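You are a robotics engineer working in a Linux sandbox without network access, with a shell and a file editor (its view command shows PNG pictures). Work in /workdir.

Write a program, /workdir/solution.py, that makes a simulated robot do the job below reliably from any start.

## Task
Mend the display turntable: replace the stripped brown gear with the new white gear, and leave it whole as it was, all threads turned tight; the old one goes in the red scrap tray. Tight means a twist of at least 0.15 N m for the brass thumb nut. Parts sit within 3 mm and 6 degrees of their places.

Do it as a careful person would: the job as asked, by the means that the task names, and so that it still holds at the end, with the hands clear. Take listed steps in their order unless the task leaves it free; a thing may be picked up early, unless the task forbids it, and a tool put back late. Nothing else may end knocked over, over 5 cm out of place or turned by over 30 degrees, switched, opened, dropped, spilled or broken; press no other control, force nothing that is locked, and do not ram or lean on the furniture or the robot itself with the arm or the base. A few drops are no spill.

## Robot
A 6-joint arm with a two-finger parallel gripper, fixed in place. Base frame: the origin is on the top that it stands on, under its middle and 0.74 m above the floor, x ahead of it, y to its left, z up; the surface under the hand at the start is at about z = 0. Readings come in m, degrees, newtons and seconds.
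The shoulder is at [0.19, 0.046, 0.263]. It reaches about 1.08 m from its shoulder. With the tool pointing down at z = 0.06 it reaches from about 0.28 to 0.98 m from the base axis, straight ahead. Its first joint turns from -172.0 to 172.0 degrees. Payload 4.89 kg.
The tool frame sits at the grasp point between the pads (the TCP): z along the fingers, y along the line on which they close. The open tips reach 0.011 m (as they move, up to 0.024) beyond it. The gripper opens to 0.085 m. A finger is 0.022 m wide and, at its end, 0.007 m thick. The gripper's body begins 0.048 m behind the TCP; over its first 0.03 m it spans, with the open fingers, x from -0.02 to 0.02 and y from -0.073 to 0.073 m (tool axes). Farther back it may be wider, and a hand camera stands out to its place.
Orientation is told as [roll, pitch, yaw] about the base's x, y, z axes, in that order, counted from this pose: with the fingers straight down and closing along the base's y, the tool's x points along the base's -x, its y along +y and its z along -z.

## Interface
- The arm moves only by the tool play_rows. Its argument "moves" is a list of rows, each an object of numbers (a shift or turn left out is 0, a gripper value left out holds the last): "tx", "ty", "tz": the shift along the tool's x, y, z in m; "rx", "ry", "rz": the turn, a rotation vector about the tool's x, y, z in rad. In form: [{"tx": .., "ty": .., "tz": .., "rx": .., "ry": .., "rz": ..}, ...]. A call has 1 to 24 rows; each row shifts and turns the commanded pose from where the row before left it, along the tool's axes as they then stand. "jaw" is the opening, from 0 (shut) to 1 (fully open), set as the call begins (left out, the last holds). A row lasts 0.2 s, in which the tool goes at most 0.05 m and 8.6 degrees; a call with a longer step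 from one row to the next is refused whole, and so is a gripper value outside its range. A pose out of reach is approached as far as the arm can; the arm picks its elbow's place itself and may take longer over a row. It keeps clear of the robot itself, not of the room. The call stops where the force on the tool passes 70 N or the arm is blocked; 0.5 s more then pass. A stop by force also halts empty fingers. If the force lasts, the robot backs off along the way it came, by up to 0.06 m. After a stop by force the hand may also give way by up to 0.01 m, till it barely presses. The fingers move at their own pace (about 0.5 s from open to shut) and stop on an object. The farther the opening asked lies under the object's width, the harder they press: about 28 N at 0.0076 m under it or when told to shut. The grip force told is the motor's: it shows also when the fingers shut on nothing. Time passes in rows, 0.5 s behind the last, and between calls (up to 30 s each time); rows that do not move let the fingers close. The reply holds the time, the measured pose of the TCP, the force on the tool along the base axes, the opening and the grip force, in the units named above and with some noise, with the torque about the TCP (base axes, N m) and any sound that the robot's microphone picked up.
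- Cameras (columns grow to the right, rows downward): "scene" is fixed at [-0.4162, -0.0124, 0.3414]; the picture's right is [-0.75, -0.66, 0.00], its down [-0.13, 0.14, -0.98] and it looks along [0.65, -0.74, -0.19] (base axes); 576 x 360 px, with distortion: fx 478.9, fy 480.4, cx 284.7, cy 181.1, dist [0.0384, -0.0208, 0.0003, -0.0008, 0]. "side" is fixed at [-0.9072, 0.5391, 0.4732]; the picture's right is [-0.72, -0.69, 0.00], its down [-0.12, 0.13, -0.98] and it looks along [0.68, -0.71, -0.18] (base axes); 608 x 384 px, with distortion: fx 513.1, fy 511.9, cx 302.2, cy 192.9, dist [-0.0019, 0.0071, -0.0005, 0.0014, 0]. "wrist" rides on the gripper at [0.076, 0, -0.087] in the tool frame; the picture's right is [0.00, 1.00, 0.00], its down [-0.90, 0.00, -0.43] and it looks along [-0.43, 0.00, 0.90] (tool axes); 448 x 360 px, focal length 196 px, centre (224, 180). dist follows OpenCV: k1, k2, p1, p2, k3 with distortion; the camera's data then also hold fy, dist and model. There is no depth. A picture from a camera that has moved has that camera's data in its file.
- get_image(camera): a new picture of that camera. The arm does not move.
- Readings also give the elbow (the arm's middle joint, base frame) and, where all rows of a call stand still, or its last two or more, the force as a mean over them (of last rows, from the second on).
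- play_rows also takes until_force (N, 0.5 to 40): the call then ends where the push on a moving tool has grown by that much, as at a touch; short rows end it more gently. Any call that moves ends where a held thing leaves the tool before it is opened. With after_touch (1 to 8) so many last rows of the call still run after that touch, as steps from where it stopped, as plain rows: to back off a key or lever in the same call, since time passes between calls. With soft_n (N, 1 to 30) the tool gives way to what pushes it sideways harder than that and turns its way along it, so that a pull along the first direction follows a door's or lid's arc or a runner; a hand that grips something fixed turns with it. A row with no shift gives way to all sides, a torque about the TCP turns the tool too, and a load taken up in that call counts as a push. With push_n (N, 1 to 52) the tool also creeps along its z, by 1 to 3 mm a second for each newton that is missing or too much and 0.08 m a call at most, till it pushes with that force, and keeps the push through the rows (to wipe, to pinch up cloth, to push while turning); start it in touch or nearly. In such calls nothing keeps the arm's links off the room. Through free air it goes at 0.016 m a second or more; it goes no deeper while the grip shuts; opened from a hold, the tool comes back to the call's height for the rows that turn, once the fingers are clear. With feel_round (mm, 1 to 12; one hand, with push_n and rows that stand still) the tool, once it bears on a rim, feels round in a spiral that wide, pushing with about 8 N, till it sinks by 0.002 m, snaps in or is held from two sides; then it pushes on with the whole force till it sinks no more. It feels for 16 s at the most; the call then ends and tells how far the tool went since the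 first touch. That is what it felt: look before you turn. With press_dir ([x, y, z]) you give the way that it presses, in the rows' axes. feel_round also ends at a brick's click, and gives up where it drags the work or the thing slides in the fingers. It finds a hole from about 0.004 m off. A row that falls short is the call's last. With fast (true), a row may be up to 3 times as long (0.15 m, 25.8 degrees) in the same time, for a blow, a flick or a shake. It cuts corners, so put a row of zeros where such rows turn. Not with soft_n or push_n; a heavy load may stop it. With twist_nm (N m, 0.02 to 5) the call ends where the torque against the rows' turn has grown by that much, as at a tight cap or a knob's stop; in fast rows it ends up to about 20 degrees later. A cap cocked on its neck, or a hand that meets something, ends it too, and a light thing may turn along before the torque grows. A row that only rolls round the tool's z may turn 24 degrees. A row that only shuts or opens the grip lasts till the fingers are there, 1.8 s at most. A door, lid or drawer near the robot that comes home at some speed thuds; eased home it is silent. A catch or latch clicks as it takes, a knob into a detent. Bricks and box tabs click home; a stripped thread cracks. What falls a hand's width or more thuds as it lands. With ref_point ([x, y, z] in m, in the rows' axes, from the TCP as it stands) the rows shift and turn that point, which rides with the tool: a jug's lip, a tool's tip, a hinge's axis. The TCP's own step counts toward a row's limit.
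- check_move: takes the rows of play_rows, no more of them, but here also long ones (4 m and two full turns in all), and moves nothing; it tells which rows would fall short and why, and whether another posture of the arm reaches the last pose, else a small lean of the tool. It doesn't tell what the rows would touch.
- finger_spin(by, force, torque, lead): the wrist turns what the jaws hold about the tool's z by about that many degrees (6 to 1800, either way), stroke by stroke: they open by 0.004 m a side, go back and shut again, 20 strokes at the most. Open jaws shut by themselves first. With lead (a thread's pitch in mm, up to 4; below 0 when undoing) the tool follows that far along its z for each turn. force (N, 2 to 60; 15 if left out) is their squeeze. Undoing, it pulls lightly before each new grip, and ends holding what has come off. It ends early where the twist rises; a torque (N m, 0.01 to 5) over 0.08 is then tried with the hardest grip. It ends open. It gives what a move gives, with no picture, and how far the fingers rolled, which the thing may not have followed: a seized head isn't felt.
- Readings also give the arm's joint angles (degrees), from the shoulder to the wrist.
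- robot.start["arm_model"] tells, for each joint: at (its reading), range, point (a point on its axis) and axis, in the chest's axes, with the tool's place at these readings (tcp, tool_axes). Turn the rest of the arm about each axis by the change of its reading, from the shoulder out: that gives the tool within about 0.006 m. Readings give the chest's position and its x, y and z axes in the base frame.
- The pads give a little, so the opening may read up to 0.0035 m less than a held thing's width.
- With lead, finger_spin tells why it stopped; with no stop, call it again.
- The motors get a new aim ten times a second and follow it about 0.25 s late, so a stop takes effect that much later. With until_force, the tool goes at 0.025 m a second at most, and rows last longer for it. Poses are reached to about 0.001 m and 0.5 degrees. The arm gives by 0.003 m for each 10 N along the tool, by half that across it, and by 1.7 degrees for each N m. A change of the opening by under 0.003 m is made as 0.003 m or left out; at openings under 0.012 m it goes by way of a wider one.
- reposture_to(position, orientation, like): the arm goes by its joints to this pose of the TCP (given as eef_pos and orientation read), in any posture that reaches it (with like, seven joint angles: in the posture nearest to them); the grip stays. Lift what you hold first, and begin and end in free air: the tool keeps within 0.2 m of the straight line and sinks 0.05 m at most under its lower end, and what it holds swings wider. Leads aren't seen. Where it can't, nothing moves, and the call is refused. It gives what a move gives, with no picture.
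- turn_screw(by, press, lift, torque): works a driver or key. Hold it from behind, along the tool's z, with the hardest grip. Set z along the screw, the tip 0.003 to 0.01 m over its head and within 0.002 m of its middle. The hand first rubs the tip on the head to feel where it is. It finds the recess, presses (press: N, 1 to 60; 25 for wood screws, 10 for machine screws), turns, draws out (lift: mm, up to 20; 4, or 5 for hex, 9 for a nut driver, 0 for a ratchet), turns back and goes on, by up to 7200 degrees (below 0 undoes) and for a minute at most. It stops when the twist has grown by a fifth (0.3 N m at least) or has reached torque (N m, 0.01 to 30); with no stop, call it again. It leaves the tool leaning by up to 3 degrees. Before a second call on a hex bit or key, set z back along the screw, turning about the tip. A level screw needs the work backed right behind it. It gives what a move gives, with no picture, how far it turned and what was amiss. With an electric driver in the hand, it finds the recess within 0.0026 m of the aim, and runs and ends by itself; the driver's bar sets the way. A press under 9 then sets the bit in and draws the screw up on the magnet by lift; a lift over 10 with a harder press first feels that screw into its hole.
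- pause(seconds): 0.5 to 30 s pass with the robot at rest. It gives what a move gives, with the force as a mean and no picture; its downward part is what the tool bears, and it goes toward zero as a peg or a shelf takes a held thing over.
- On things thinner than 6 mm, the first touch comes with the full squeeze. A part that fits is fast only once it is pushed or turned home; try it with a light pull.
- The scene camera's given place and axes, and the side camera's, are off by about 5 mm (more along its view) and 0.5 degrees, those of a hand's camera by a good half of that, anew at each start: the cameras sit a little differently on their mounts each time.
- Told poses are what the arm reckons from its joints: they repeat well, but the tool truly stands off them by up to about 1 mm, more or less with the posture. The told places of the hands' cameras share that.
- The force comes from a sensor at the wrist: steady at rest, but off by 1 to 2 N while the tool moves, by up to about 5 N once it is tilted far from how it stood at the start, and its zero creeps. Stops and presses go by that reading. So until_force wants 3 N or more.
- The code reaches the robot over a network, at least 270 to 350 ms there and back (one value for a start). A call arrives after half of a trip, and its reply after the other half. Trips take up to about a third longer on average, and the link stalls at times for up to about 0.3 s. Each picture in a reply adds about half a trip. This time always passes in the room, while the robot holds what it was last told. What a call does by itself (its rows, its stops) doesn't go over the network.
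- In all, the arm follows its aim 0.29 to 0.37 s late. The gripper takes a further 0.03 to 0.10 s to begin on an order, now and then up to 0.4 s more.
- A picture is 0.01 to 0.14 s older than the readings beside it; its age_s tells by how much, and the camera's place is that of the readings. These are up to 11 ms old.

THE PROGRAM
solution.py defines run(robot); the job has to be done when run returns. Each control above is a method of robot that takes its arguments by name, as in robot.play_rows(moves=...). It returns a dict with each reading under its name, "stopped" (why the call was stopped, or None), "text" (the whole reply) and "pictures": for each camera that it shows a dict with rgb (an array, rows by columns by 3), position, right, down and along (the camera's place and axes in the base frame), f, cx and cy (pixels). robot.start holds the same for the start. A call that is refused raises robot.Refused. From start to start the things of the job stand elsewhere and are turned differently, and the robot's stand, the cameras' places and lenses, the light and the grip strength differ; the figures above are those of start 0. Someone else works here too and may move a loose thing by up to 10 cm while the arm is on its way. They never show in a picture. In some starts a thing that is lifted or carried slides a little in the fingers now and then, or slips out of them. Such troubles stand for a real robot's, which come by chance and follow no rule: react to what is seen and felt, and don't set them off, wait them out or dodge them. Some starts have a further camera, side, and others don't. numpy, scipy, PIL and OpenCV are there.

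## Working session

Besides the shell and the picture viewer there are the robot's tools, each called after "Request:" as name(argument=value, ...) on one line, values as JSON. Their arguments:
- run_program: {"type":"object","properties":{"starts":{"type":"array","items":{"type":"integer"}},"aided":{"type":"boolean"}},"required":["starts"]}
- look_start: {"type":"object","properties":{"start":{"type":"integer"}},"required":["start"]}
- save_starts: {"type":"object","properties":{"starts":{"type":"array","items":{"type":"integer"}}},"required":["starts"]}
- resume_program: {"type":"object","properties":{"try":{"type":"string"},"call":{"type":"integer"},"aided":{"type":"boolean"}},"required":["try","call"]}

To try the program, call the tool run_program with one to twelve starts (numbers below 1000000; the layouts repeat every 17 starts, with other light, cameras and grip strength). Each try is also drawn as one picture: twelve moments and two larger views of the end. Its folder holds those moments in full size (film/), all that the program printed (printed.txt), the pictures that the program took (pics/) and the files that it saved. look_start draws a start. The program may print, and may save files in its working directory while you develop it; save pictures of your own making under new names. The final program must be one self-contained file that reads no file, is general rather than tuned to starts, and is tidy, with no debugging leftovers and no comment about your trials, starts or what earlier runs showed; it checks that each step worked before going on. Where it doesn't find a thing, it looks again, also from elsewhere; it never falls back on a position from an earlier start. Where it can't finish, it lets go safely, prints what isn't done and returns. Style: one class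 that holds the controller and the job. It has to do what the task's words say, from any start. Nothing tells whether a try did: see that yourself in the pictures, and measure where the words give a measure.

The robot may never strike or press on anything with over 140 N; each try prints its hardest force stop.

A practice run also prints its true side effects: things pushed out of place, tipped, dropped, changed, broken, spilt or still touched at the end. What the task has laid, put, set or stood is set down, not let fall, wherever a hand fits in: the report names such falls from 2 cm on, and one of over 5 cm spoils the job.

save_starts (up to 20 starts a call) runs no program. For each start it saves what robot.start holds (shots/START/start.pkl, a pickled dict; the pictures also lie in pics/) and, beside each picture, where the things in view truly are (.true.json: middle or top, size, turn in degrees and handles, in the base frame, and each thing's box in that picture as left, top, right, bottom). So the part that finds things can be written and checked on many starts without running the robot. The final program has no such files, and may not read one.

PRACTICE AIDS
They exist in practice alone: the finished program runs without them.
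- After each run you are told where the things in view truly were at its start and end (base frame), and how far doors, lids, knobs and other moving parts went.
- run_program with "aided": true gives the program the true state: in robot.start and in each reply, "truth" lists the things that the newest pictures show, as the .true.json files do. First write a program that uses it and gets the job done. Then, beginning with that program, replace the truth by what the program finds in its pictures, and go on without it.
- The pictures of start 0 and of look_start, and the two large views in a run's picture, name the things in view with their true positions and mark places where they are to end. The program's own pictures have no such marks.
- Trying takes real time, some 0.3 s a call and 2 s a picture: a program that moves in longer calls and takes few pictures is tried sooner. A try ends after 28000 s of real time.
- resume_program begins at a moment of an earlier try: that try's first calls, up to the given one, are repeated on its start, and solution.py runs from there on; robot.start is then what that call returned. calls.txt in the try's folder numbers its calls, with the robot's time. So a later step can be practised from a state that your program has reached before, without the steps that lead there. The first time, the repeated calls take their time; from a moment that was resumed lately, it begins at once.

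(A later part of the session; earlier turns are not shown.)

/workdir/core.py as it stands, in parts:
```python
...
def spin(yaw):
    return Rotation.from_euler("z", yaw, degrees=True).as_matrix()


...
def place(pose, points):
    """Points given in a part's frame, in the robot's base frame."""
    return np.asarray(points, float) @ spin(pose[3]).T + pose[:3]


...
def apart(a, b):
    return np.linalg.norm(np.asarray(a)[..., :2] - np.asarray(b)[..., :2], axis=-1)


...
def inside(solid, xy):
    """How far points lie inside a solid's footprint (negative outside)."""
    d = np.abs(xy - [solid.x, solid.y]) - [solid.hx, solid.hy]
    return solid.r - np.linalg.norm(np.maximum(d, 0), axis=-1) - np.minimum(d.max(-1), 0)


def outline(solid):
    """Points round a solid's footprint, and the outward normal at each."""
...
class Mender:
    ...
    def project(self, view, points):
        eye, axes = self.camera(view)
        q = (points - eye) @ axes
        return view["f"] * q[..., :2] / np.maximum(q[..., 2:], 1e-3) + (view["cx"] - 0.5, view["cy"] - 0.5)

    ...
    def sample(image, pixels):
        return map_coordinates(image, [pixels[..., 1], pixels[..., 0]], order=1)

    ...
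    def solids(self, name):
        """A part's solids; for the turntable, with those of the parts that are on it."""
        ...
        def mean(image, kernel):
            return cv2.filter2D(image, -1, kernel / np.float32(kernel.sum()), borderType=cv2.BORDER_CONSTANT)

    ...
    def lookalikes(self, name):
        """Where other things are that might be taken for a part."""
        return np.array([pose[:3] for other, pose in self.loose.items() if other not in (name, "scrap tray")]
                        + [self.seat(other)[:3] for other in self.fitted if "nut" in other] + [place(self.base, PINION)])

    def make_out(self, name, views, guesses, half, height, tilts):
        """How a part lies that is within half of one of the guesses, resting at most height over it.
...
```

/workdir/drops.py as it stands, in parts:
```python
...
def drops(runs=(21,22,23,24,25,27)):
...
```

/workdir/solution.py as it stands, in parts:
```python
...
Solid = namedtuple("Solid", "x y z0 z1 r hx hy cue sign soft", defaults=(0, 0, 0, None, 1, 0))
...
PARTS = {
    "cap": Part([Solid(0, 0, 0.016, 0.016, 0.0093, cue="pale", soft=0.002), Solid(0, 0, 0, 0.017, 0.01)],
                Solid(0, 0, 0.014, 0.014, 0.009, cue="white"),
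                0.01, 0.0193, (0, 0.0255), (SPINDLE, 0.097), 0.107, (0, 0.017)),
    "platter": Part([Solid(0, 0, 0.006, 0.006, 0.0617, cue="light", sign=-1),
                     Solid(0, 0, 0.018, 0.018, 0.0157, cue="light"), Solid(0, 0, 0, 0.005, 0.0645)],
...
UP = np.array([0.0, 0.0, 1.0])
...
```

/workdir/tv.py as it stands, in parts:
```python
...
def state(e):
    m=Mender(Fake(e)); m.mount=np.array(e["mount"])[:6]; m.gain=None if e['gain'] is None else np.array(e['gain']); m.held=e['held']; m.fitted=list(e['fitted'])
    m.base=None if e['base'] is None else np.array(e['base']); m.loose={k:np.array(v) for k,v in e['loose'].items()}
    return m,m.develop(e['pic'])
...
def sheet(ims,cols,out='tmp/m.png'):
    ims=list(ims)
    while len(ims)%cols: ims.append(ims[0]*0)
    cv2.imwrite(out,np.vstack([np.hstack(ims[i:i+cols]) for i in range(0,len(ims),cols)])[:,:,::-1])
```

```bash
cd /workdir && sed -n 420,760p core.py
```

```text
            for scale in np.array([1, 0.5, 0.3, 0.2, 0.2]) * reach:
                weighted = slopes * clear ** 2 / (1 + (miss / scale) ** 2)
                x = x - np.linalg.solve(weighted @ slopes.T + unit, weighted @ miss + x)
                miss = misses(x, found)
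        shares = np.concatenate([e[:, 9] for e in found])
        return pose, float(np.average((clear > 0) & (np.abs(miss) < 0.8), weights=shares))

    def solids(self, name):
        """A part's solids; for the turntable, with those of the parts that are on it."""
        solids = list(PARTS[name].solids)
        for other in self.fitted if name == "turntable" else []:
            (x, z), plain = PARTS[other].seat, other in ("bridge", "platter")
            solids += [s._replace(x=s.x + x, z0=s.z0 + z, z1=s.z1 + z, cue=s.cue if plain else None)
                       for s in PARTS[other].solids]
        return solids

    def from_above(self, view, images, corner, count, cell, z):
        """The images resampled on a level grid, indexed by x then y, and where the view covers it."""
        steps = np.arange(count) * cell
        grid = np.stack(np.broadcast_arrays(corner[0] + steps[:, None], corner[1] + steps, z), -1)
        pixels = self.project(view, grid).astype(np.float32)
        seen = cv2.remap(view["free"], pixels, None, cv2.INTER_NEAREST)
        return [seen * cv2.remap(i.astype(np.float32), pixels, None, cv2.INTER_LINEAR) for i in images], seen

    def spots(self, view, name, z=0.0):
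        """Poses at height z, with scores, at which a patch of the part's colour and shape stands out."""
        blob = PARTS[name].blob
        eye = self.camera(view)[0]
        half = 1.4 * eye[2]
        cell = max(min(blob.r + blob.hy, 0.03) / 6, half / 250)
        corner, count = eye[:2] - half, int(2 * half / cell)
        on_grey = z > TRAY_FLOOR and blob.cue == "white"
        tint = np.clip(view[blob.cue] / (250 if on_grey else view["light"] + 20), 0, 0.6) / 0.6
        ground = view["wood"] | view["blue"] | (view["red"] > 0.6 * view["light"]) | (z > TRAY_FLOOR)
        (tint, ground), seen = self.from_above(view, [tint, ground], corner, count, cell, z + blob.z0)
        gap = 0.004 + 0.05 * blob.z0 + 0.1 * blob.hy
        reach = int((blob.r + blob.hx + blob.hy / 2 + 3 * gap) / cell) + 1
        steps = np.arange(-reach, reach + 1) * cell
        grid = np.stack(np.broadcast_arrays(steps[:, None], steps), -1)

        def mean(image, kernel):
            return cv2.filter2D(image, -1, kernel / np.float32(kernel.sum()), borderType=cv2.BORDER_CONSTANT)

        yaws, scores = np.arange(0, 1 if blob.r else 90 if blob.hx == blob.hy else 180, 6), []
        for yaw in yaws:
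            depth = inside(blob, grid @ spin(yaw)[:2, :2])
            band = (depth < -gap / 2) & (depth > -2.5 * gap)
            shown = np.maximum(mean(seen, band), 0.6)
            scores.append((mean(tint, depth > 0) - mean(tint, band) / shown) * mean(ground, band) / shown)
        score, turn = np.max(scores, 0), np.argmax(scores, 0)
        peaks = np.argwhere((score == cv2.dilate(score, np.ones((reach, reach)))) & (score > 0.2))
        return [(np.array([*(corner + cell * peak), z, yaws[turn[tuple(peak)]]]), float(score[tuple(peak)]))
                for peak in sorted(peaks, key=lambda peak: -score[tuple(peak)])[:6]]

    def recognise(self, view, name, near=None):
        """The pose of a loose thing in a view, or None. Of look-alikes it is the one nearest to near."""
        part, view = PARTS[name], self.past_held(view)
        others = [pose for other, pose in self.loose.items() if PARTS[other].blob != part.blob]
        found = []
        for spot, score in self.spots(view, name):
            if any(apart(spot, pose) < 0.015 for pose in others):
                continue
            if part.size < 0.03:
                ring = [(*xy, 0) for xy in outline(Solid(0, 0, 0, 0, part.size + 0.006))[0]]
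                in_tray = self.sample(np.float32(view["blue"]), self.project(view, place(spot, ring))).mean() > 0.4
                spot[2] = TRAY_FLOOR * in_tray
            starts = [spot, spot + (0, 0, 0, 180)] if len(part.spine) > 1 else [spot]
            if near is not None and apart(spot, near) < 0.015:
                starts.append(np.array([*near[:2], spot[2], near[3]]))
            for start in starts:
                pose, share = self.fit(self.solids(name), start, [view], (0, 1) if part.blob.r else (0, 1, 3))
                if share > 0.4 and score * share > 0.24:
                    found.append((score * share - (0 if near is None else apart(pose, near)), pose))
        return max(found, key=lambda f: f[0])[1] if found else None

    def recognise_whole_turntable(self, view):
        """The turntable's pose in a view, found by its platter and the bridge's end that shows beside it."""
        platter, yaws = PARTS["platter"], np.arange(0, 360, 3)
        end = [(x - SPINDLE, y, 0.059) for x in (0.06, 0.07, 0.08, 0.085) for y in (-0.016, -0.013, 0.013, 0.016)]
        for spot, score in self.spots(view, "platter", platter.seat[1]):
            spot, share = self.fit(platter.solids, spot, [view], (0, 1))
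            if score < 0.4 or share < 0.4:
                continue
            ends = self.project(view, np.array([place((*spot[:2], 0, yaw), end) for yaw in yaws]))
            reddest = yaws[self.sample(view["red"] * view["free"], ends).sum(1).argmax()]
            starts = [np.append(place((*spot[:2], 0, yaw), (-SPINDLE, 0, 0)), yaw)
                      for yaw in reddest + np.arange(-16, 17, 8)]
            pose, share = max((self.fit(self.solids("turntable"), start, [view]) for start in starts), key=lambda f: f[1])
            if share > 0.55:
                return pose
        return None

    def match(self, name, views, feet, axes, blur):
        """Of the places in feet for a turned part, the one at which its edges match the views best.

        Gives the evidence in all and per length of edge, the place and the axes.
        """
        evidence, length, middle = 0, 0, feet.mean(0)
        for view in views:
            edges = wire_frame(name, (self.camera(view)[0] - middle) @ axes)
            points = edges[:, :3] @ axes.T
            along = (self.project(view, middle + points + 0.001 * edges[:, 3:6] @ axes.T)
                     - self.project(view, middle + points))
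            scale = np.linalg.norm(along, axis=1)
            lengths = 1000 * edges[:, 6] * scale / scale.max()
            blurs = np.maximum(blur, np.searchsorted(BLURS[:-1], 430 * edges[:, 7] * scale.max()))
            headings = np.round(np.arctan2(along[:, 0], -along[:, 1]) * HEADINGS / np.pi).astype(int) % HEADINGS
            pixels = np.clip(self.project(view, feet[:, None] + points) + 0.5, 0, np.array(view["free"].shape[::-1]) - 1)
            evidence += view["contours"][blurs, headings, pixels[..., 1].astype(int), pixels[..., 0].astype(int)] @ lengths
            length += lengths.sum()
        return evidence.max(), evidence.max() / length, feet[evidence.argmax()], axes

    def lookalikes(self, name):
        """Where other things are that might be taken for a part."""
        return np.array([pose[:3] for other, pose in self.loose.items() if other not in (name, "scrap tray")]
                        + [self.seat(other)[:3] for other in self.fitted if "nut" in other] + [place(self.base, PINION)])

    def make_out(self, name, views, guesses, half, height, tilts):
        """How a part lies that is within half of one of the guesses, resting at most height over it.

        Gives the evidence per length of edge, the part's bottom centre and its axes.
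        """
        part, found, others = PARTS[name], [], self.lookalikes(name)
        views = [dict(view, contours=contours(view)) for view in views]
        for tilt in (0, *tilts):
            headings = range(0, 360, 20 if part.size < 0.025 else 45) if 0 < tilt < 180 else [0]
            matches = []
            for guess, heading, yaw in product(guesses, headings, [0] if part.blob.r else [0, 180]):
                axes = attitude(guess[3] + yaw, toward(heading, tilt))
                feet = guess[:3] - (*(part.blob.z0 * axes[:2, 2]), lowest(name, axes)) + box(half, -0.002, height, 0.002)
                feet = feet[apart(feet[:, None], others).min(1) > 0.01]
                if len(feet):
                    matches.append(self.match(name, views, feet, axes, 1))
            swings = (0, -7, 7) if 0 < tilt < 180 else [0] if part.blob.r else (0, -2, 2, -4, 4)
            for _, _, foot, axes in sorted(matches, key=lambda m: -m[0])[:3]:
                for swing, nod in product(swings, (0, -5, 5) if 0 < tilt < 180 else [0]):
                    turned = spin(swing) @ attitude(0, nod * np.cross(UP, axes[:, 2])) @ axes
                    feet = foot + part.blob.z0 * (axes - turned)[:, 2] + box(0.0015, -0.002, 0.002, 0.0005)
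                    found.append(self.match(name, views, feet, turned, 0))
        return max(found, key=lambda m: m[0])[1:] if found else (0, None, None)

    def rays(self, name, views):
        """Places over and beside the turntable that lie in line with a patch of the part's colour."""
        guesses = []
        for view, z in product(views, (0.03, 0.07)):
            eye = self.camera(view)[0]
            for spot, _ in self.spots(view, name, z)[:4]:
                for level in np.arange(0, 0.1, 0.012):
                    guess = np.array([*(eye + (spot[:3] - eye) * (eye[2] - level - 0.01) / (eye[2] - z - 0.01))[:2], level, spot[3]])
                    if self.off_turntable(guess) < PARTS[name].size * 1.5:
                        guesses.append(guess)
        return guesses

    # ---- finding things and room for them ----

    def lookout(self, point, turn):
        """A view from high over a point. It adds to the map of bare table."""
        self.travel(point, self.facing(point) + turn, LOOKOUT, must=False)
        view = self.look()
        (wood,), _ = self.from_above(view, [view["wood"]], np.full(2, -CELL * CELLS / 2), CELLS, CELL, 0.0)
        near = apart(self.cells(), view["position"]) < 0.55
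        self.bare |= cv2.morphologyEx(np.uint8(near & (wood > 0.5)), cv2.MORPH_OPEN, np.ones((3, 3)))
        return view

    def lookouts(self, point):
        """Views from high over a point, and then from either side of it and from nearer the robot."""
        outward = np.array(point[:2]) / np.linalg.norm(point[:2])
        for shift in (0 * outward, outward[::-1] * (1, -1), outward[::-1] * (-1, 1), -outward):
            other = point[:2] + 0.15 * shift
            if self.reaches([(*other, LOOKOUT)], self.facing(other)):
                for turn in (90, 0, -90):
                    yield self.lookout(other, turn)

    @staticmethod
    def cells():
        steps = (np.arange(CELLS) - CELLS / 2) * CELL
        return np.stack(np.broadcast_arrays(steps[:, None], steps), -1)

    def off_turntable(self, points):
        """How far points lie outside the turntable's footprint."""
        return -inside(PARTS["turntable"].blob, (points[..., :2] - self.base[:2]) @ spin(self.base[3])[:2, :2])

    def room(self, points, past_turntable=False):
        """The distance from points to the nearest thing on the table or to its edge."""
        bare = cv2.morphologyEx(self.bare | (self.off_turntable(self.cells()) < 0.04), cv2.MORPH_CLOSE, np.ones((3, 3)))
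        index = np.clip(np.round(points[..., :2] / CELL + CELLS / 2).astype(int), 0, CELLS - 1)
        room = CELL * cv2.distanceTransform(bare, cv2.DIST_L2, 5)[index[..., 0], index[..., 1]]
        return room if past_turntable else np.minimum(room, self.off_turntable(points))

    def crowding(self, name, points, yaw, lean=UPRIGHT, width=None):
        """How much the hand, open for a part with its TCP at each of the points, comes too near to other things."""
        fingers = [(x, y * ((width or PARTS[name].width) / 2 + 0.01), 0.022) for x in (-0.008, 0.008) for y in (-1, 1)]
        hand = np.asarray(points)[..., None, :] + np.vstack([fingers, BULK]) @ (attitude(yaw, lean) @ DOWN).T
        crowding = np.maximum(0.025 - self.room(hand, past_turntable=True), 0) * (hand[..., 2] < 0.26)
        for other, pose in {**self.loose, "turntable": self.base}.items():
            local = (hand - pose[:3]) @ spin(pose[3])
            for solid in self.solids(other) if other != name else []:
                depth = np.minimum(inside(solid, local[..., :2]) + 0.008, solid.z1 - local[..., 2])
                crowding = np.maximum(crowding, 20 * np.minimum(depth, 0.008))
        return crowding.sum(-1)

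    def yaws(self, point, liked):
        """The yaws that the wrist allows over a point, the nearest to the liked one first."""
        return [yaw for yaw in sorted(liked + np.arange(-345, 346, 15), key=lambda yaw: abs(yaw - liked))
                if abs(yaw - self.facing(point)) < 150]

    def roomy_yaw(self, name, point, liked):
        """The yaw at which the hand has the most room at a point."""
        return min(self.yaws(point, liked), key=lambda yaw: round(self.crowding(name, point, yaw) / 0.01))

    def parking_spot(self, name, slant):
        """A clear place on the table near the turntable, with reach to spare, and the yaw for it."""
        part = PARTS[name]
        grid = self.cells()[::3, ::3].reshape(-1, 2)
        grid = grid[apart(grid, self.base) < 0.45]
        way = np.linspace(self.base[:2], grid, 6)[2:]
        yaws = self.facing(self.base) + np.array([0, 45, -45, 90, -90]) if slant else [self.unwrap(self.base[3], self.base)]
        costs = []
        for yaw in yaws:
            spine = grid + np.outer(part.spine, spin(yaw)[:2, 0])[:, None]
            lack = (np.maximum(0.1 - self.room(grid), 0) + np.maximum(part.size + 0.04 - self.room(spine).min(0), 0)
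                    + np.maximum(0.085 - self.room(way, past_turntable=True).min(0), 0))
            for other, pose in self.loose.items():
                if other != name:
                    gaps = [apart(spine, place(pose, (x, 0, 0))).min(0) for x in PARTS[other].spine]
                    lack += np.maximum(part.size + PARTS[other].size + 0.04 - np.min(gaps, 0), 0)
            for angle in (slant, -BACK) if slant else ():
                lack += self.crowding(name, np.c_[grid, np.full(len(grid), 0.022)], yaw, toward(yaw, angle))
            costs.append(apart(grid, self.base) + 10 * lack)
        costs = np.array(costs)
        for _ in range(60):
            which, cell = np.unravel_index(costs.argmin(), costs.shape)
            spot, yaw = grid[cell], yaws[which]
            round_it = [(*(spot + (0.03 if slant else 0.07) * spin(angle)[:2, 0]), 0.02) for angle in range(0, 360, 90)]
            if all(self.reaches([(*spot, CARRY), *round_it], yaw, toward(yaw, angle))
                   for angle in ((slant, -BACK) if slant else (0,))):
                return spot, yaw
            costs[which, apart(grid, spot) < 0.035] = np.inf
        raise RuntimeError(f"no room to lay the {name} down")

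    def inspect(self, name, guess, z, yaw):
        """Looks down at where a loose thing is thought to be; gives its pose, or None."""
        self.travel(place((*guess[:3], yaw), (0.03 if name == "bridge" else 0.06, 0, 0)), yaw, z, must=False)
        return self.recognise(self.look(), name, guess)

    def find(self, name, z, yaw_over):
        """Finds a loose thing: where it was last seen, or else by a search from high up."""
        def guesses():
            if name in self.loose:
                yield self.loose[name]
            for view in self.lookouts(self.base):
                yield self.recognise(view, name, self.loose.get(name))

        for guess in guesses():
            pose = None if guess is None else self.inspect(name, guess, z, yaw_over(guess))
            if pose is not None:
                self.loose[name] = pose
                return pose
        raise RuntimeError(f"the {name} was not found")

    def views_round(self, name, point):
        """Three views of a place from different sides."""
        z = CARRY if PARTS[name].size > 0.02 or point[2] > 0.05 else 0.07 if self.room(point) > 0.09 else 0.135
        yaw, views = self.facing(point), []
        self.jaws(0.085)
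        self.travel(point, yaw + 90, z, must=False)
        for turn, ahead in ((90, 0.01), (0, 0.06), (-90, 0.01)):
            self.move(place((*point[:2], z, yaw + turn), (ahead, 0, 0)), yaw + turn, must=False)
            views.append(self.look())
        return views

    def leads(self, name):
        """Places where a fallen part may lie, each with how far round and above it to seek, and in which tilts."""
        part, last = PARTS[name], self.loose[name]
        if apart(last, self.seat(name)) < 0.05:
            yield self.seat(name), 0.002, part.entry - part.seat[1] + 0.002, ()
        self.jaws(0)
        self.travel(last, self.facing(last), 0.2, must=False)
        for view in chain([self.look()], self.lookouts(self.base)):
            for z in (0, 0.03, 0.07):
                for spot, _ in self.spots(view, name, z):
                    in_tray = apart(spot, last) < 0.08 or apart(spot, self.loose.get("scrap tray", last)) < 0.07
                    if z and self.off_turntable(spot) < 0:
                        yield spot, 0.012, 0.036, part.tilts
                    elif not z and self.off_turntable(spot) > 0 and (in_tray or self.room(spot) > 0):
                        yield spot, 0.008, 0.006, part.tilts
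            self.jaws(0)

    def trace(self, name):
        """Searches for a fallen part, on its pin, on the table and on the turntable; gives its bottom centre and axes."""
        known = [pose for other, pose in self.loose.items() if other not in (name, "scrap tray")]
        known += [self.seat(other) for other in self.fitted if "nut" in other] + [place(self.base, PINION)]
        for guess, *scope in self.leads(name):
            if not scope[-1] or apart(known, guess).min() > 0.012:
                evidence, foot, axes = self.make_out(name, self.views_round(name, guess), guess, *scope)
                if evidence > 0.11 and apart(known, foot).min() > 0.008:
                    return foot, axes
                known += [guess] if scope[-1] else []
        raise RuntimeError(f"the {name} was not found")

    def survey(self):
        """Finds the turntable, maps the table round it and calibrates the hand camera on it."""
        scene = self.robot.start["pictures"]["scene"]
        middle = scene["position"] + np.array(scene["along"]) * (0.15 - scene["position"][2]) / scene["along"][2]
        middle = middle[:2] * min(1, 0.65 / np.linalg.norm(middle[:2]))
        self.mount[:] = 0
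        self.jaws(0)
        self.level(LOOKOUT)
        self.move((*middle, LOOKOUT))
        for view in self.lookouts(middle):
            if (guess := self.recognise_whole_turntable(view)) is not None:
                break
        else:
            raise RuntimeError("the turntable was not found")
        self.base, views = guess, [self.lookout(guess, turn) for turn in (90, 0, -90)]
        close = []
        self.jaws(0.085)
        for z, turn, ahead in ((0.25, -90, 0.03), (0.145, -90, 0.01), (0.145, 0, 0.05), (0.145, 90, 0.03)):
            yaw = self.facing(guess) + turn
            self.move((*place((*self.base[:3], yaw), (ahead, 0, 0))[:2], z), yaw)
            close.append(self.look())
            self.base, share = self.fit(self.solids("turntable"), self.base, views[-1:] + close, calibrate=True)
            if share < 0.65:
                raise RuntimeError("the views of the turntable do not agree")
        for name in ("white gear", "scrap tray"):
            for view in views:
                if (pose := self.recognise(view, name)) is not None:
                    self.loose[name] = pose

    # ---- handling parts ----

    def in_hand(self):
        """The pose of the held part."""
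        grip, yaw = PARTS[self.held].grip, self.reply["orientation"][2]
        return np.append(self.pos - spin(yaw) @ (grip[0], 0, grip[1]), yaw)

    def seat(self, name):
        """The pose of a part in its seat."""
        x, z = PARTS[name].seat
        return np.append(place(self.base, (x, 0, z)), self.unwrap(self.base[3], self.base))
```

```bash
cd /workdir && sed -n 760,1077p core.py
```

```text
    def over_seat(self, name):
        """The TCP's place with a part held in its seat, and the yaw for that."""
        seat, (x, z) = self.seat(name), PARTS[name].grip
        return place(seat, (x, 0, z)), seat[3]

    def hover(self, name):
        """Goes over a part's seat and measures the turntable's pose from there."""
        for _ in range(3):
            self.travel(*self.over_seat(name))
            pose, share = self.fit(self.solids("turntable"), self.base, [self.past_held(self.look())])
            if share < 0.6:
                self.base = self.refind_turntable()
                continue
            moved, self.base = apart(pose, self.base), pose
            if moved < 0.003:
                return
        raise RuntimeError("the turntable could not be measured")

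    def refind_turntable(self):
        """The pose of the turntable after it was shifted."""
        solids = self.solids("turntable")
        for view in map(self.past_held, self.lookouts(self.base)):
            starts = [self.base] + [np.array([*spot[:3], self.base[3] + turn])
                                    for spot, _ in self.spots(view, "turntable") for turn in (-12, 0, 12)]
            pose, share = max((self.fit(solids, start, [view]) for start in starts), key=lambda f: f[1])
            if share > 0.65:
                return pose
        raise RuntimeError("the turntable was not found")

    def grasp(self, name, point, yaw, lean=UPRIGHT, width=None):
        """Goes down round a part and shuts the fingers on it."""
        width = width or PARTS[name].width
        self.move((*point[:2], self.aim[2]), yaw, lean, jaw=(width + 0.012) / 0.085)
        blocked = self.move(point + 0.02 * UP, step=0.005, until_force=8)
        if blocked or self.feel(point[2], 5, 0.004):
            if self.pos[2] > point[2] + 0.007:
                raise RuntimeError(f"the fingers met something over the {name}")
            self.level(self.aim[2] + 0.0015)
        self.jaws(0)
        if abs(self.opening - width) > 0.0035:
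            raise RuntimeError(f"the fingers missed the {name}")

    def let_go(self):
        self.held = None
        self.jaws(self.opening + 0.012)

    def pick_up(self, name):
        """Finds a loose part and lifts it."""
        part = PARTS[name]
        self.jaws(part.width + 0.012)

        def yaw_over(pose):
            liked = self.unwrap(self.base[3], pose)
            return self.unwrap(pose[3], pose) if name == "bridge" else self.roomy_yaw(name, place(pose, (0, 0, part.grip[1])), liked)

        pose = self.find(name, CARRY, yaw_over)
        for _ in range(3):
            guess, yaw = pose, yaw_over(pose)
            pose = self.inspect(name, guess, CARRY if name == "bridge" else 0.1, yaw)
            if pose is None or apart(pose, guess) < 0.01:
                break
        if pose is None:
            raise RuntimeError(f"the {name} is not where it was")
        self.loose[name] = pose
        self.grasp(name, place(pose, (part.grip[0], 0, part.grip[1])), yaw_over(pose) if name == "bridge" else yaw)
        self.held = name
        self.level(CARRY)

    def lay_down(self, spot, yaw, floor=0.0, lean=UPRIGHT):
        """Sets the held part down gently with its middle on a spot."""
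        name, grip = self.held, PARTS[self.held].grip
        point = place((*spot[:2], floor, yaw), (grip[0], 0, grip[1]))
        self.travel(point, yaw, point[2] + 0.035, lean)
        if not self.feel(floor + 0.012, step=0.003) or self.pos[2] > point[2] + 0.016:
            raise RuntimeError(f"no bare ground under the {name}")
        self.loose[name] = np.array([*spot[:2], floor, yaw])
        self.let_go()
        self.level(self.aim[2] + 0.04)

    def park(self, slant=0):
        spot, yaw = self.parking_spot(self.held, slant)
        self.lay_down(spot, yaw, lean=toward(yaw, slant))

    def scrap(self):
        """Sets the held gear down in the scrap tray, leaning the tool outward if that is far off."""
        def yaw_over(pose):
            return self.facing(pose) + 90

        tray = self.find("scrap tray", 0.22, yaw_over)
        heading, outward = self.facing(tray), spin(self.facing(tray))[:, 0]
        yaw = self.roomy_yaw(self.held, tray[:3] + 0.04 * UP, yaw_over(tray))
        for shift, angle in ((0, 0), (0.02, 0), (0.02, 8), (0.02, 16), (0.02, 24), (0.025, 32)):
            spot, lean = tray[:3] - shift * outward, toward(heading, -angle)
            if self.reaches([spot + CARRY * UP, spot + 0.025 * UP], yaw, lean):
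                break
        else:
            raise RuntimeError("the scrap tray is out of reach")
        self.lay_down(spot - 0.03 * np.sin(np.radians(angle)) * outward, yaw, TRAY_FLOOR, lean)
        self.level(CARRY)
        self.move(self.aim - 0.004 * angle * outward)
        if apart(self.find("scrap tray", 0.22, yaw_over), spot) > 0.042:
            raise RuntimeError("the brown gear is not in the scrap tray")

    def put_away(self, slant=0):
        return self.scrap() if self.held == "brown gear" else self.park(slant)

    def seize(self, name, foot, axes):
        """Grasps a fallen part as it lies; gives the slant of the tool that brings it nearest to upright."""
        part, liked = PARTS[name], self.seat(name)[3]
        tilt, heading = np.degrees([np.arccos(np.clip(axes[2, 2], -1, 1)), np.arctan2(axes[1, 2], axes[0, 2])])
        grips = []
        if tilt < 35:
            yaws = self.yaws(foot, liked) if part.blob.r else [self.unwrap(np.degrees(np.arctan2(*axes[1::-1, 0])), foot)]
            grips = [(0, foot + axes @ (part.grip[0], 0, part.grip[1]), yaw, toward(heading, tilt), None, 0) for yaw in yaws]
        if part.size < 0.025:
            belly = max(shape(name), key=lambda solid: solid.r)
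            z = (belly.z0 + belly.z1) / 2
            facing = self.facing(foot)
            yaws = [facing + np.clip(wrap(heading + 180 - facing), -168, 168)] if 15 < tilt < 165 else self.yaws(foot, liked)
            for yaw, back in ((yaw, back) for yaw in yaws for back in (BACK, 15, 0)):
                slant = min(SLANT, tilt - back)
                # The pads take the part so that their corners clear the table before and after the turn.
                rises = [z * np.cos(np.radians(t)) - lowest(name, attitude(0, toward(0, t))) for t in (tilt, tilt - back - slant)]
                cos, sin = np.cos(np.radians([-back, slant])), np.sin(np.radians([-back, slant]))
                deep, aside = np.linalg.lstsq(np.c_[cos, sin], rises - 0.011 * np.abs(sin) + (-0.0015, 0.001), rcond=0.1)[0]
                lean = toward(yaw, -back)
                point = foot + z * axes[:, 2] + attitude(yaw, lean) @ DOWN @ (-aside, 0, deep - tip(2 * belly.r))
                grips.append((0.05 + (tilt - back - slant) / 1000, point, yaw, lean, 2 * belly.r + belly.soft / 2, slant))
        grips.sort(key=lambda grip: round((grip[0] + self.crowding(name, *grip[1:5])) / 0.01))
        for _, point, yaw, lean, width, slant in grips:
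            if self.reaches([(*point[:2], CARRY), point], yaw, lean):
                self.travel(point, yaw, lean=lean)
                self.grasp(name, point, yaw, lean, width)
                self.held = name
                if self.feel(point[2] + 0.03, 10, 0.005):
                    raise RuntimeError(f"the {name} is caught")
                return slant
        raise RuntimeError(f"the {name} lies out of reach")

    def retrieve(self, name):
        """Finds a part that is astray and stands it upright on the open table, unless it is back on its pin."""
        for _ in range(6):
            foot, axes = self.trace(name)
            pose = np.append(foot, np.degrees(np.arctan2(axes[1, 0], axes[0, 0])))
            self.loose[name], upright = pose, axes[2, 2] > 0.99
            if upright and apart(foot, self.seat(name)) < 0.004:
                del self.loose[name]
                return self.fitted.append(name)
            if upright and name != "brown gear" and foot[2] < 0.003 and self.room(foot) > PARTS[name].size + 0.02:
                pose[2] = 0
                if self.reaches([foot + 0.025 * UP], self.facing(foot)):
                    return
            self.put_away(self.seize(name, foot, axes))
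            if name == "brown gear":
                return
        raise RuntimeError(f"the {name} does not stay upright")

    def offer(self, name, depth):
        """Lowers the held part on to its pins until its bottom is at most depth over its seat."""
        part = PARTS[name]
        self.hover(name)
        point, yaw = self.over_seat(name)
        self.move((*point[:2], min(CARRY, part.entry + part.grip[1] + 0.012)), yaw)
        for attempt in range(3):
            self.feel(point[2] - 0.002)
            if self.pos[2] < point[2] + depth:
                return point[2]
            self.play([{}] * 2, push_n=8, feel_round=3)
            self.take_measured_as_aim()
            self.level(self.aim[2] + 0.001)
        raise RuntimeError(f"the {name} does not go on")

    def press_home(self, name):
        """Presses on a fitted part with the finger tips, which also tells whether it is down in its seat."""
        (opening, face), seat = PARTS[name].face, PARTS[name].seat[1]
        self.level(max(self.aim[2], seat + face + tip(opening) + 0.012))
        self.jaws(opening)
        home = seat + face + tip(self.opening)
        self.move((*self.over_seat(name)[0][:2], self.aim[2]))
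        touched = self.feel(home - 0.004, 5)
        if not touched or abs(self.pos[2] - home) > 0.002:
            raise RuntimeError(f"the {name} is not down in its seat")

    # ---- the thumb nuts ----

    def roll(self, centre, by, rate, opening, **how):
        """Sets the jaws, and then turns the tool about its axis at a centre; gives whether the twist stopped it."""
        axes = spin(self.yaw) @ DOWN
        count = int(np.ceil(abs(by) / rate))
        rows = [{}, {}] + self.rows(self.aim, self.aim_axes, centre, axes, 1)
        stopped = self.play(rows + [{"rz": float(-np.radians(by) / count)}] * count, jaw=opening / 0.085, **how)
        self.aim, self.aim_axes, self.yaw = centre, spin(self.yaw + by) @ DOWN, self.yaw + by
        if stopped:
            self.take_measured_as_aim()
            if "torque" not in stopped:
                raise RuntimeError(f"the hand was stopped at the nut: {stopped}")
        return bool(stopped)

    @staticmethod
    def stroke(name):
        """Half the angle of a stroke; the bridge's tab stands close to the far nut."""
        return 30 if name == "far nut" else 60

    def unscrew(self, name, point, yaw):
        """Undoes a nut stroke by stroke, until a light pull lifts it."""
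        half, width = self.stroke(name), PARTS[name].width
        for turns in np.arange(1, 9 * 180 / half) * half / 180:
            self.roll(point + turns * PITCH * UP, yaw + half - self.yaw, 15, 0)
            if not self.feel(self.pos[2] + 0.01, 5):
                return
            self.roll(point + turns * PITCH * UP, yaw - half - self.yaw, 20, width + 0.01)
        raise RuntimeError(f"the {name} does not come off")

    def screw_tight(self, name, point, yaw):
        """Runs a nut down stroke by stroke; once it is snug, turns it in small steps until it bears the twist."""
        half, width = self.stroke(name), PARTS[name].width
        top, turned, snug = self.pos[2] - 0.0005, 0.0, False
        while turned < 9 * 360:
            centre = np.array([*point[:2], max(top - PITCH * (turned + half) / 360, point[2])])
            start, slack = self.yaw, self.reply["moment"][2]
            if not snug:
                snug = self.roll(centre, yaw - half - start, 8, 0, twist_nm=0.08)
            else:
                while snug and self.yaw > yaw - half:
                    self.roll(centre, -4, 2, 0)
                    twist = self.reply["moment"][2] - slack
                    if twist >= TIGHT:
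                        print(f"The {name} bears a twist of {twist:.2f} N m.")
                        return
                    snug = twist > 0.05 or start - self.yaw < 30
            turned += start - self.yaw
            self.roll(centre, yaw + half - self.yaw, 20, width + 0.01)
        raise RuntimeError(f"the {name} does not get tight")

    # ---- the job ----

    def take_off(self, name):
        if name not in self.fitted:
            return
        part = PARTS[name]
        self.hover(name)
        point, yaw = self.over_seat(name)
        self.grasp(name, point, yaw)
        if "nut" in name:
            self.unscrew(name, point, yaw)
        self.held = name
        clear = part.entry + part.grip[1] + 0.006
        if all(self.feel(clear, force, 0.003) for force in ((15, 20, 28) if name == "cap" else (8,))):
            raise RuntimeError(f"the {name} is stuck")
        if self.reply["wrist_force"][2] < -8:
            self.level(point[2], step=0.002)
            raise RuntimeError(f"the turntable came up with the {name}")
        self.fitted.remove(name)
        self.level(CARRY)
        self.put_away()

    def put_on(self, name):
        self.take_off(name)
        self.pick_up(name)
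        seat = self.offer(name, 0.012 if name == "white gear" else 0.009 if "nut" in name else 0.006)
        if name == "white gear":
            for turn in (3, 6, 9, 12, -3, -6, -9, -12):
                if self.pos[2] < seat + 0.004:
                    break
                self.move(self.aim + 0.0015 * UP, self.over_seat(name)[1] + turn, trust=0)
                self.feel(seat - 0.002)
        elif "nut" not in name:
            self.feel(seat - 0.012, 25 if name == "cap" else 8, 0.001)
        self.held = None
        del self.loose[name]
        self.fitted.append(name)
        if "nut" in name:
            self.screw_tight(name, *self.over_seat(name))
        self.let_go()
        self.press_home(name)

    def clear_hand(self):
        """Lets go of what is fast, lays down what is loose, and rises."""
        self.take_measured_as_aim()
        if not self.held or self.held in self.fitted:
            self.let_go()
        if self.aim[2] < CARRY - 0.01 and self.feel(CARRY, 12, 0.005, lean=UPRIGHT, must=False):
            self.let_go()
            self.feel(CARRY, 20, 0.005, must=False)
        if self.held:
            self.put_away()

    def attempt(self, step, *names):
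        """Does a step. After a mishap it sets things straight and tries again; gives whether it got done."""
        for tries in range(5):
            try:
                if tries:
                    self.clear_hand()
                    for name in filter(self.loose.__contains__, names):
                        self.retrieve(name)
                step(*names)
                return True
            except (RuntimeError, self.robot.Refused) as trouble:
                print(f"Trouble: {trouble}.")
        return False

    def run(self):
        steps = [("find the turntable", self.survey)]
        steps += [(f"take the {name} off", self.take_off, name) for name in self.fitted[::-1]]
        steps += [(f"put the {name} on", self.put_on, name) for name in ["white gear"] + self.fitted[1:]]
        while steps and self.attempt(*steps[0][1:]):
            steps.pop(0)
        self.attempt(self.withdraw)
        print("Not done: " + "; ".join(step[0] for step in steps) + "." if steps else "The turntable is mended.")

    def withdraw(self):
        self.clear_hand()
        self.level(0.25, must=False)


def run(robot):
    Mender(robot).run()
```

```bash
cd /workdir && cat drops.py att3.py t12.py exp1.py data.py; ls runs | tail -40
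```

```text
from tv import *
TN={'cap':'white spindle cap','near nut':'brass thumb nut','white gear':'new white gear','brown gear':'stripped brown gear','bridge':'red gear bridge','platter':'turntable platter'}
def drops(runs=(21,22,23,24,25,27)):
    out=[]
    for r in runs:
        L=load(f'runs/017_start{r}')
        for i,e in enumerate(L):
            n=e['note']
            if n and n[3]==0 and i+4<len(L) and L[i+4]['note']==n[:3]+[4]:
                es=L[i:i+5]; mid=(np.array(es[1]['p'])+es[2]['p'])/2
                ts=[t for x in es for t in truth(x,TN[n[0]])]
                if not ts: continue
                t=min(ts,key=lambda t:apart(t['centre'],mid))
                j=i-1
                while L[j-1]['note']==n[:3]+['search']: j-=1
                out.append(dict(run=r,name=n[0],mode=n[1],es=es,search=L[j],t=t,c=np.array(t['centre'])))
    return out
if __name__=='__main__':
    import sys
    D=drops(); print(len(D)); ims=[]
    for k,d in enumerate(D):
        if d['name'] in sys.argv[1:]:
            for e in d['es'][:3]:
                m,v=state(e); h=22 if d['name'] in('cap','near nut') else 33
                im=cv2.resize(crop(m,v,d['c'],h,4),(132,132)); ims.append(im)
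            cv2.putText(ims[-3],f"{k} r{d['run']} t{d['t']['tilt']}",(2,12),0,.45,(0,0,255),1)
    sheet(ims,12)
from drops import *
import time,sys
from multiprocessing import Pool
D=drops()
def one(k):
    d=D[k]; name=d['name']; ms=[state(d['es'][i]) for i in (0,3,4)]; m=ms[0][0]; views=[v for _,v in ms]
    g=np.array([*(d['c'][:2]+np.random.default_rng(k).uniform(-.004,.004,2)),0,d['t']['yaw']]); t0=time.time()
    P=PARTS[name]; half,h,tilts=0.008,0.006,P.tilts
    if d['c'][2]>0.03:
        seat=place(m.base,(P.seat[0],0,P.seat[1]))
        if apart(seat,d['c'])<0.003 and d['t']['tilt']==0: g[:3]=seat; g[3]=m.base[3]; half,h,tilts=0.002,P.entry-P.seat[1]+0.002,()
        else: g[2]=d['c'][2]-0.02; half,h=0.012,0.03
    q,foot,R=m.make_out(name,views,g,half,h,tilts); tilt=np.degrees(np.arccos(R[2,2].clip(-1,1))); tt=d['t']['tilt']
    c=foot+R[:,2]*d['t']['size'][2]/2
    return '%s%2d %-10s %s true %3d got %3d m %.2f err %s %.0fs'%('  ' if abs(tilt-tt)<20 else '!!',k,name,'seat' if not tilts else '    ',tt,tilt,q,((c-d['c'])*1000).round().astype(int),time.time()-t0)
with Pool() as p:
    L=p.map(one,[k for k in range(len(D)) if D[k]['name'].split()[-1] in sys.argv[1:]])
    L.sort(key=lambda l:l[5:20])
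    for i in range(0,len(L),2): print('|'.join(x.ljust(66) for x in L[i:i+2]))
from drops import *
D=drops()
for k,d in enumerate(D):
    name=d['name']; e=d['search']; m,v=state(e); m.bare=cv2.imread(f"runs/017_start{d['run']}/bare.png",0)//255
    seat=m.seat(name)
    if apart(seat,d['c'])<0.003 and d['t']['tilt']==0: continue
    L=[]
    for z in (0,0.03,0.07):
        for s,q in m.spots(v,name,z):
            off=m.off_turntable(s)
            known=[p for o,p in m.loose.items() if o not in(name,'scrap tray')]+[m.seat(o) for o in m.fitted if 'nut' in o]+[place(m.base,PINION)]
            if min(apart(p,s) for p in known)<0.012: continue
            if (z and off<0) or (not z and off>0 and m.room(s)>0): L.append('%s%d:%.2f'%('*' if apart(s,d['c'])<(0.014 if z else 0.009) else '',z*100,q))
    u=m.project(v,d['c']); vis=m.sample(v['free'],u[None])[0]
    if not L or L[0][0]!='*' or len(L)>2: print(k,name,'z%.3f'%d['c'][2],'tilt',d['t']['tilt'],'vis',vis.round(1),L)

# ======== experiment: drops ========
TN={'cap':'white spindle cap','near nut':'brass thumb nut','white gear':'new white gear','brown gear':'stripped brown gear','bridge':'red gear bridge','platter':'turntable platter'}
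def _true(s,name,near):
    ts=[t for t in s.truth if t['name']==TN[name] and 'centre' in t and not(name=='near nut' and 'far nut' in s.fitted and apart(t['centre'],s.over_seat('far nut')[0])<0.006)]
    if name=='near nut' and 'far nut' in s.loose: ts=[t for t in ts if apart(t['centre'],s.loose['far nut'])>0.006]
    return min(ts,key=lambda t:apart(t['centre'],near)) if ts else None
def _drops(s,name,plan):
    rng=np.random.default_rng(int(abs(s.base[0])*1e5)+len(name))
    yaw=s.unwrap(s.base[3],s.base)
    for k,mode in enumerate(plan):
        # part is held here
        if mode=='seat': p,y=s.over_seat(name); s.travel(p,y); ln=(0,0,0)
        elif mode=='beside': p,y=s.over_seat(name); p=p+np.array([*rng.normal(0,0.012,2),0]); s.travel(p,y); ln=(0,0,0)
        else:
            p=s.parking_spot(name,yaw); s.travel(p,yaw); ln=(0,0,0)
            if mode=='lean': ln=rng.uniform(30,55)*np.cross(UP,spin(yaw)[:,0]); s.move((*p,0.11),lean=ln,must=False)
        s.held=None; s.jaws(0.085); s.move((*s.aim[:2],CARRY)); s.note=[name,mode,k,'search']; s.look()
        t=_true(s,name,p)
        if t is None:
            s.lookout(p,0); t=_true(s,name,p)
            if t is None: print(name,'gone'); return False
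        c=np.array(t['centre']); on=s.room(c)<0.09
        z=0.135 if on else 0.07; y=s.roomy_yaw(c,s.facing(c))
        for j,(a,b,dy) in enumerate(((0.06,0,0),(0,0.07,0),(0,-0.07,0),(0.01,0,90),(0.01,0,-90))):
            q=place((*c[:2],0,y+dy),(a,b,0))
            if j==0: s.travel(q,y,z,must=False)
            else: s.move((*q[:2],z),y+dy if abs(y+dy-s.facing(c))<170 else y,must=False)
            s.note=[name,mode,k,j]; s.look()
        s.note=None; t=_true(s,name,c) or t; c=np.array(t['centre'])
        print(name,mode,'tilt',t['tilt'],'z',t['foot_top_z'][0],'d',(apart(c,p)*1000).round(),end='; ')
        y=s.roomy_yaw(c,yaw) if name!='bridge' else s.unwrap(t['yaw'],c)
        w=0.05 if name!='cap' and name!='near nut' else 0.036
        s.move((*c[:2],z),y,jaw=w/0.085); zz=t['foot_top_z'][0]+0.026+(0.005 if name=='platter' else 0)
        s.level(zz+0.025); 
        if s.feel(zz,5,0.004): s.level(s.aim[2]+0.0015)
        s.jaws(0)
        if s.opening<0.008: print('missed'); s.jaws(0.04); s.level(CARRY); return False
        s.feel(zz+0.035,8,0.004); s.level(CARRY)
        s.held=name; old=PARTS[name]; PARTS[name]=old._replace(width=s.opening)
    return True
def _put_away(s,name):
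    yaw=s.unwrap(s.base[3],s.base); p=s.parking_spot(name,yaw); s.travel(p,yaw,0.06); s.feel(0.02,4,0.004); s.held=None; s.jaws(0.06); s.level(CARRY); s.loose[name]=np.array([*p,0,yaw])
def _leans(s):
    yaw=s.facing(s.base); p=s.parking_spot('platter',yaw); out=[]
    for ang in (-35,50):
        out.append([b for b in range(-135,136,45) if s.reaches([(*p,0.1),(*p,0.025)],s.facing(p)+b,ang*np.cross(UP,spin(s.facing(p)+b)[:,0]))])
    print('site',p.round(2),'reach',out)
    s.jaws(0.025); yaw=s.facing(p); s.travel(p,yaw,0.09)
    for ang in (0,-35,-45,-55,50,62):
        ln=ang*np.cross(UP,spin(yaw)[:,0]); s.move((*p,0.08),lean=ln); s.move((*p,0.055),lean=ln); s.feel(0.0,5,0.003,lean=ln)
        a=np.radians(abs(ang)); print(ang,'%.4f'%(s.pos[2]-tip(s.opening)*np.cos(a)-0.011*np.sin(a)),end='; '); s.level(0.08,lean=ln)
    s.move((*p,CARRY)); print()
def experiment(s):
    s.survey(); keep=dict(PARTS); park=s.park; s.park=lambda:None; s.scrap=lambda:None
    try: _leans(s)
    except RuntimeError as e: print('leans',e); s.move((*s.aim[:2],CARRY))
    def go(name,plan,first):
        try:
            first(name)
            if _drops(s,name,plan): _put_away(s,name)
        except RuntimeError as e: print(name,e); s.held=None; s.jaws(0.06); s.move((*s.aim[:2],CARRY))
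        PARTS.update(keep); print()
    go('cap',['seat','beside','flat','lean','lean'],s.take_off)
    go('white gear',['flat','lean','lean','lean'],s.pick_up)
    go('platter',['seat','flat'],s.take_off)
    go('near nut',['flat','lean','lean','lean','beside'],s.take_off)
    s.take_off('far nut'); park()
    go('bridge',['seat','flat','beside'],s.take_off)
    go('brown gear',['seat','flat','lean','beside'],s.take_off)
Dev.run=experiment
import json,glob,numpy as np,cv2
from scipy.spatial.transform import Rotation as Rot
def load(run):
    fs=sorted(glob.glob(run+'/pics/*_wrist.png'))[1:]
    L=json.load(open(run+'/log.json'))
    for e,f in zip(L,fs):
        e['file']=f; e['pic']=dict(e['cam'],rgb=cv2.imread(f)[:,:,::-1].copy())
    return L
def truth(e,name): return [t for t in e['truth'] if t['name']==name]
002_start0
003_start1
004_start4
005_start4
006_start4
007_start4
008_start4
009_start4
010_start4
011_start4
012_start4
013_start0
013_start2
013_start3
013_start5
013_start6
013_start7
014_start6
015_start1
015_start4
015_start8
016_start10
016_start11
016_start12
016_start13
016_start14
016_start15
016_start16
016_start17
016_start18
016_start19
016_start20
016_start9
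017_start21
017_start22
017_start23
017_start24
017_start25
017_start27
```

```bash
cd /workdir && cat > t13.py <<'EOF'
from drops import *
import time
D=drops()
def perches(self,name,views,K=8):
    blob=PARTS[name].blob
    grid=box(0.1,0,0,0.004)
    points=np.vstack([place(self.base,grid[inside(s,grid[:,:2])>-0.004]+s.z1*UP) for s in self.solids('turntable') if s.sign>0 and s.r+s.hx>0.012])
    ring=np.array([(*xy,0.008) for xy in outline(Solid(0,0,0,0,0.6*blob.r))[0]])
    tints=[]
    for v in views:
        px=self.project(v,points[:,None]+ring)
        tints.append(np.where(self.sample(v['free'],px).min(1)>0.9,self.sample(v[blob.cue],px).mean(1),np.nan))
    tint=np.nan_to_num(np.fmin.reduce(tints),nan=-99)
    tint[apart(points[:,None],self.lookalikes(name)).min(1)<0.014]=-99
    out=[]
    for _ in range(K):
        p=points[tint.argmax()]; out.append((np.append(p,0),tint.max())); tint[np.linalg.norm(points-p,axis=1)<0.014]=-99
    return out
ims=[]
for k in (1,20,37,66):
    d=D[k]; name=d['name']; ms=[state(d['es'][i]) for i in (0,3,4)]; m=ms[0][0]; views=[v for _,v in ms]
    print(k,name,d['c'],d['t']['tilt'],d['t']['foot_top_z'],((d['c']-m.base[:3])@spin(m.base[3])).round(3))
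    for v in views: ims.append(v['rgb'][:300])
    if PARTS[name].size<0.025:
        P=perches(m,name,views)
        print([(round(apart(p,d['c'])*1000),round(p[2]*1000),round(t)) for p,t in P])
        t0=time.time(); q,f,R=m.make_out(name,views,[p for p,t in P],0.008,0.008,PARTS[name].tilts); print('  ->',q,((f+R[:,2]*d['t']['size'][2]/2-d['c'])*1000).round(),np.degrees(np.arccos(R[2,2].clip(-1,1))),time.time()-t0)
sheet([cv2.resize(i,None,fx=.8,fy=.8) for i in ims],3)
EOF
python3 t13.py
```

```text
1 cap [0.61 0.17 0.09] 180 [0.083, 0.1] [-0.05 -0.04  0.09]
[(131, 28, 225), (119, 28, 225), (86, 83, 214), (130, 28, 213), (119, 28, 203), (67, 83, 142), (106, 28, 138), (88, 83, 136)]
  -> 0.04412736137437567 [139.  26. -44.] 86.99999999999999 3.674001455307007
20 near nut [ 0.37 -0.47  0.04] 180 [0.028, 0.042] [-0.07  0.05  0.04]
[(75, 28, 95), (119, 28, 94), (35, 28, 91), (135, 28, 89), (51, 28, 86), (91, 28, 85), (94, 28, 84), (144, 28, 83)]
  -> 0.024159303029323 [-42.  86.  -0.] 48.535533905932745 5.938911437988281
37 brown gear [ 0.26 -0.56  0.04] 147 [0.023, 0.065] [0.02 0.02 0.04]
[(9, 37, 48), (5, 28, 9), (114, 28, -10), (92, 28, -26), (89, 28, -31), (99, 28, -35), (141, 28, -37), (87, 28, -37)]
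  -> 0.2258234877666491 [-8. -4.  1.] 135.71572412738695 7.6950156688690186
66 cap [ 0.15 -0.62  0.09] 86 [0.078, 0.107] [ 0.04 -0.02  0.09]
[(42, 28, 202), (46, 28, 196), (37, 28, 187), (32, 28, 168), (142, 28, 157), (56, 28, 155), (40, 28, 153), (114, 83, 142)]
  -> 0.06952559949147513 [-21. -51. -56.] 82.0068523262271 3.4083023071289062
```

View /workdir/tmp/m.png

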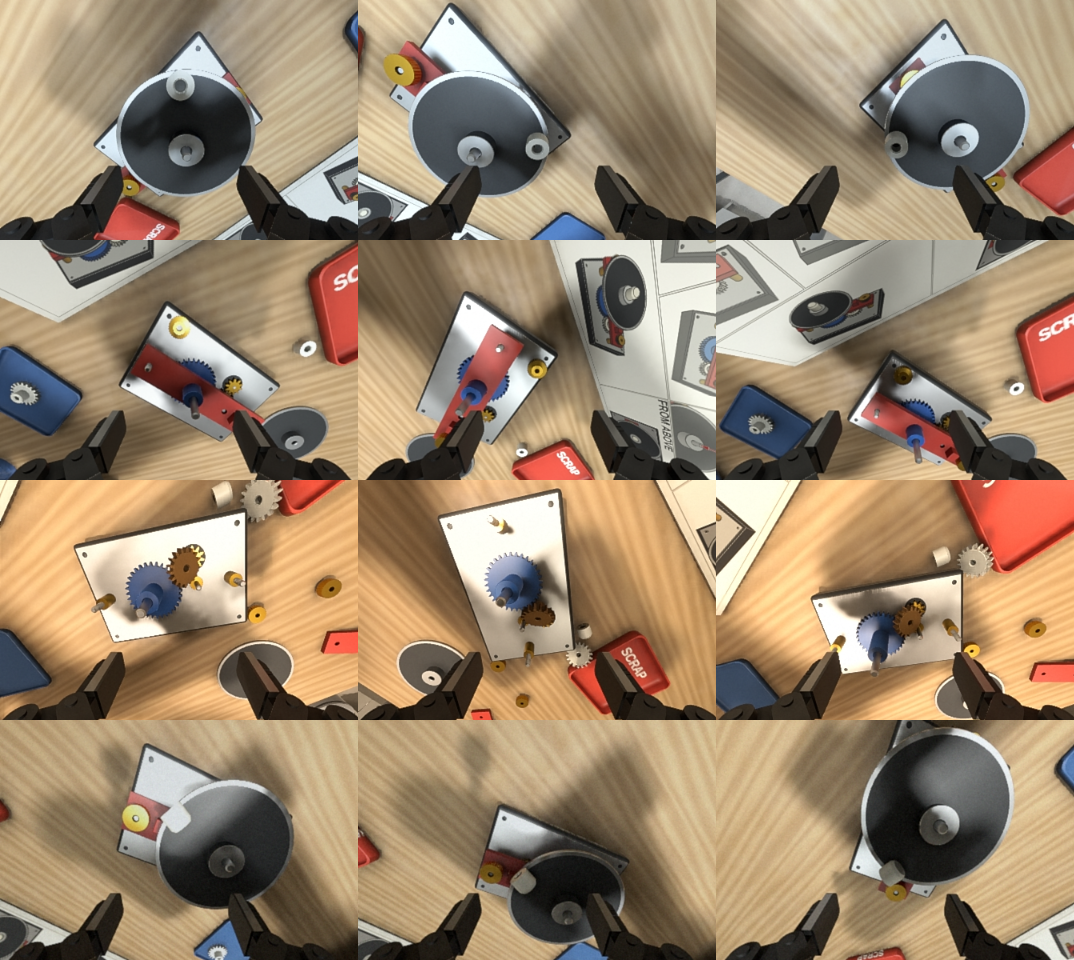

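```bash
cd /workdir && cat > t13.py <<'EOF'
from drops import *
import time
from multiprocessing import Pool
D=drops()
def perches(self):
    grid=box(0.084,0,0,0.024)
    return [np.append(place(self.base,(*xy,s.z1)),self.base[3]) for s in self.solids('turntable') if s.sign>0 and s.r+s.hx>0.025 and (s.cue or s.r) for xy in grid[:,:2] if inside(s,xy)>-0.008]
def one(k):
    d=D[k]; name=d['name']; ms=[state(d['es'][i]) for i in (0,3,4)]; m=ms[0][0]; views=[v for _,v in ms]
    P=perches(m)
    t0=time.time(); q,f,R=m.make_out(name,views,P,0.012,0.004,PARTS[name].tilts); print(k,name,d['t']['tilt'],len(P),'  ->',round(q,2),((f+R[:,2]*d['t']['size'][2]/2-d['c'])*1000).round(),np.degrees(np.arccos(R[2,2].clip(-1,1))).round(),round(time.time()-t0),'local',((f-m.base[:3])@spin(m.base[3])*1000).round(),flush=True)
with Pool() as p: p.map(one,(1,20,37,66),1)
EOF
OMP_NUM_THREADS=1 python3 t13.py
```

```text
1 cap 180 102   -> 0.4 [1. 1. 1.] 180.0 33 local [-49. -44. 101.]
20 near nut 180 74   -> 0.25 [ 1. -2.  1.] 180.0 50 local [-67.  51.  43.]
66 cap 86 102   -> 0.23 [-1. -0.  0.] 87.0 34 local [ 47. -22.  93.]
37 brown gear 147 58   -> 0.25 [1. 0. 3.] 136.0 52 local [24. 22. 55.]
```

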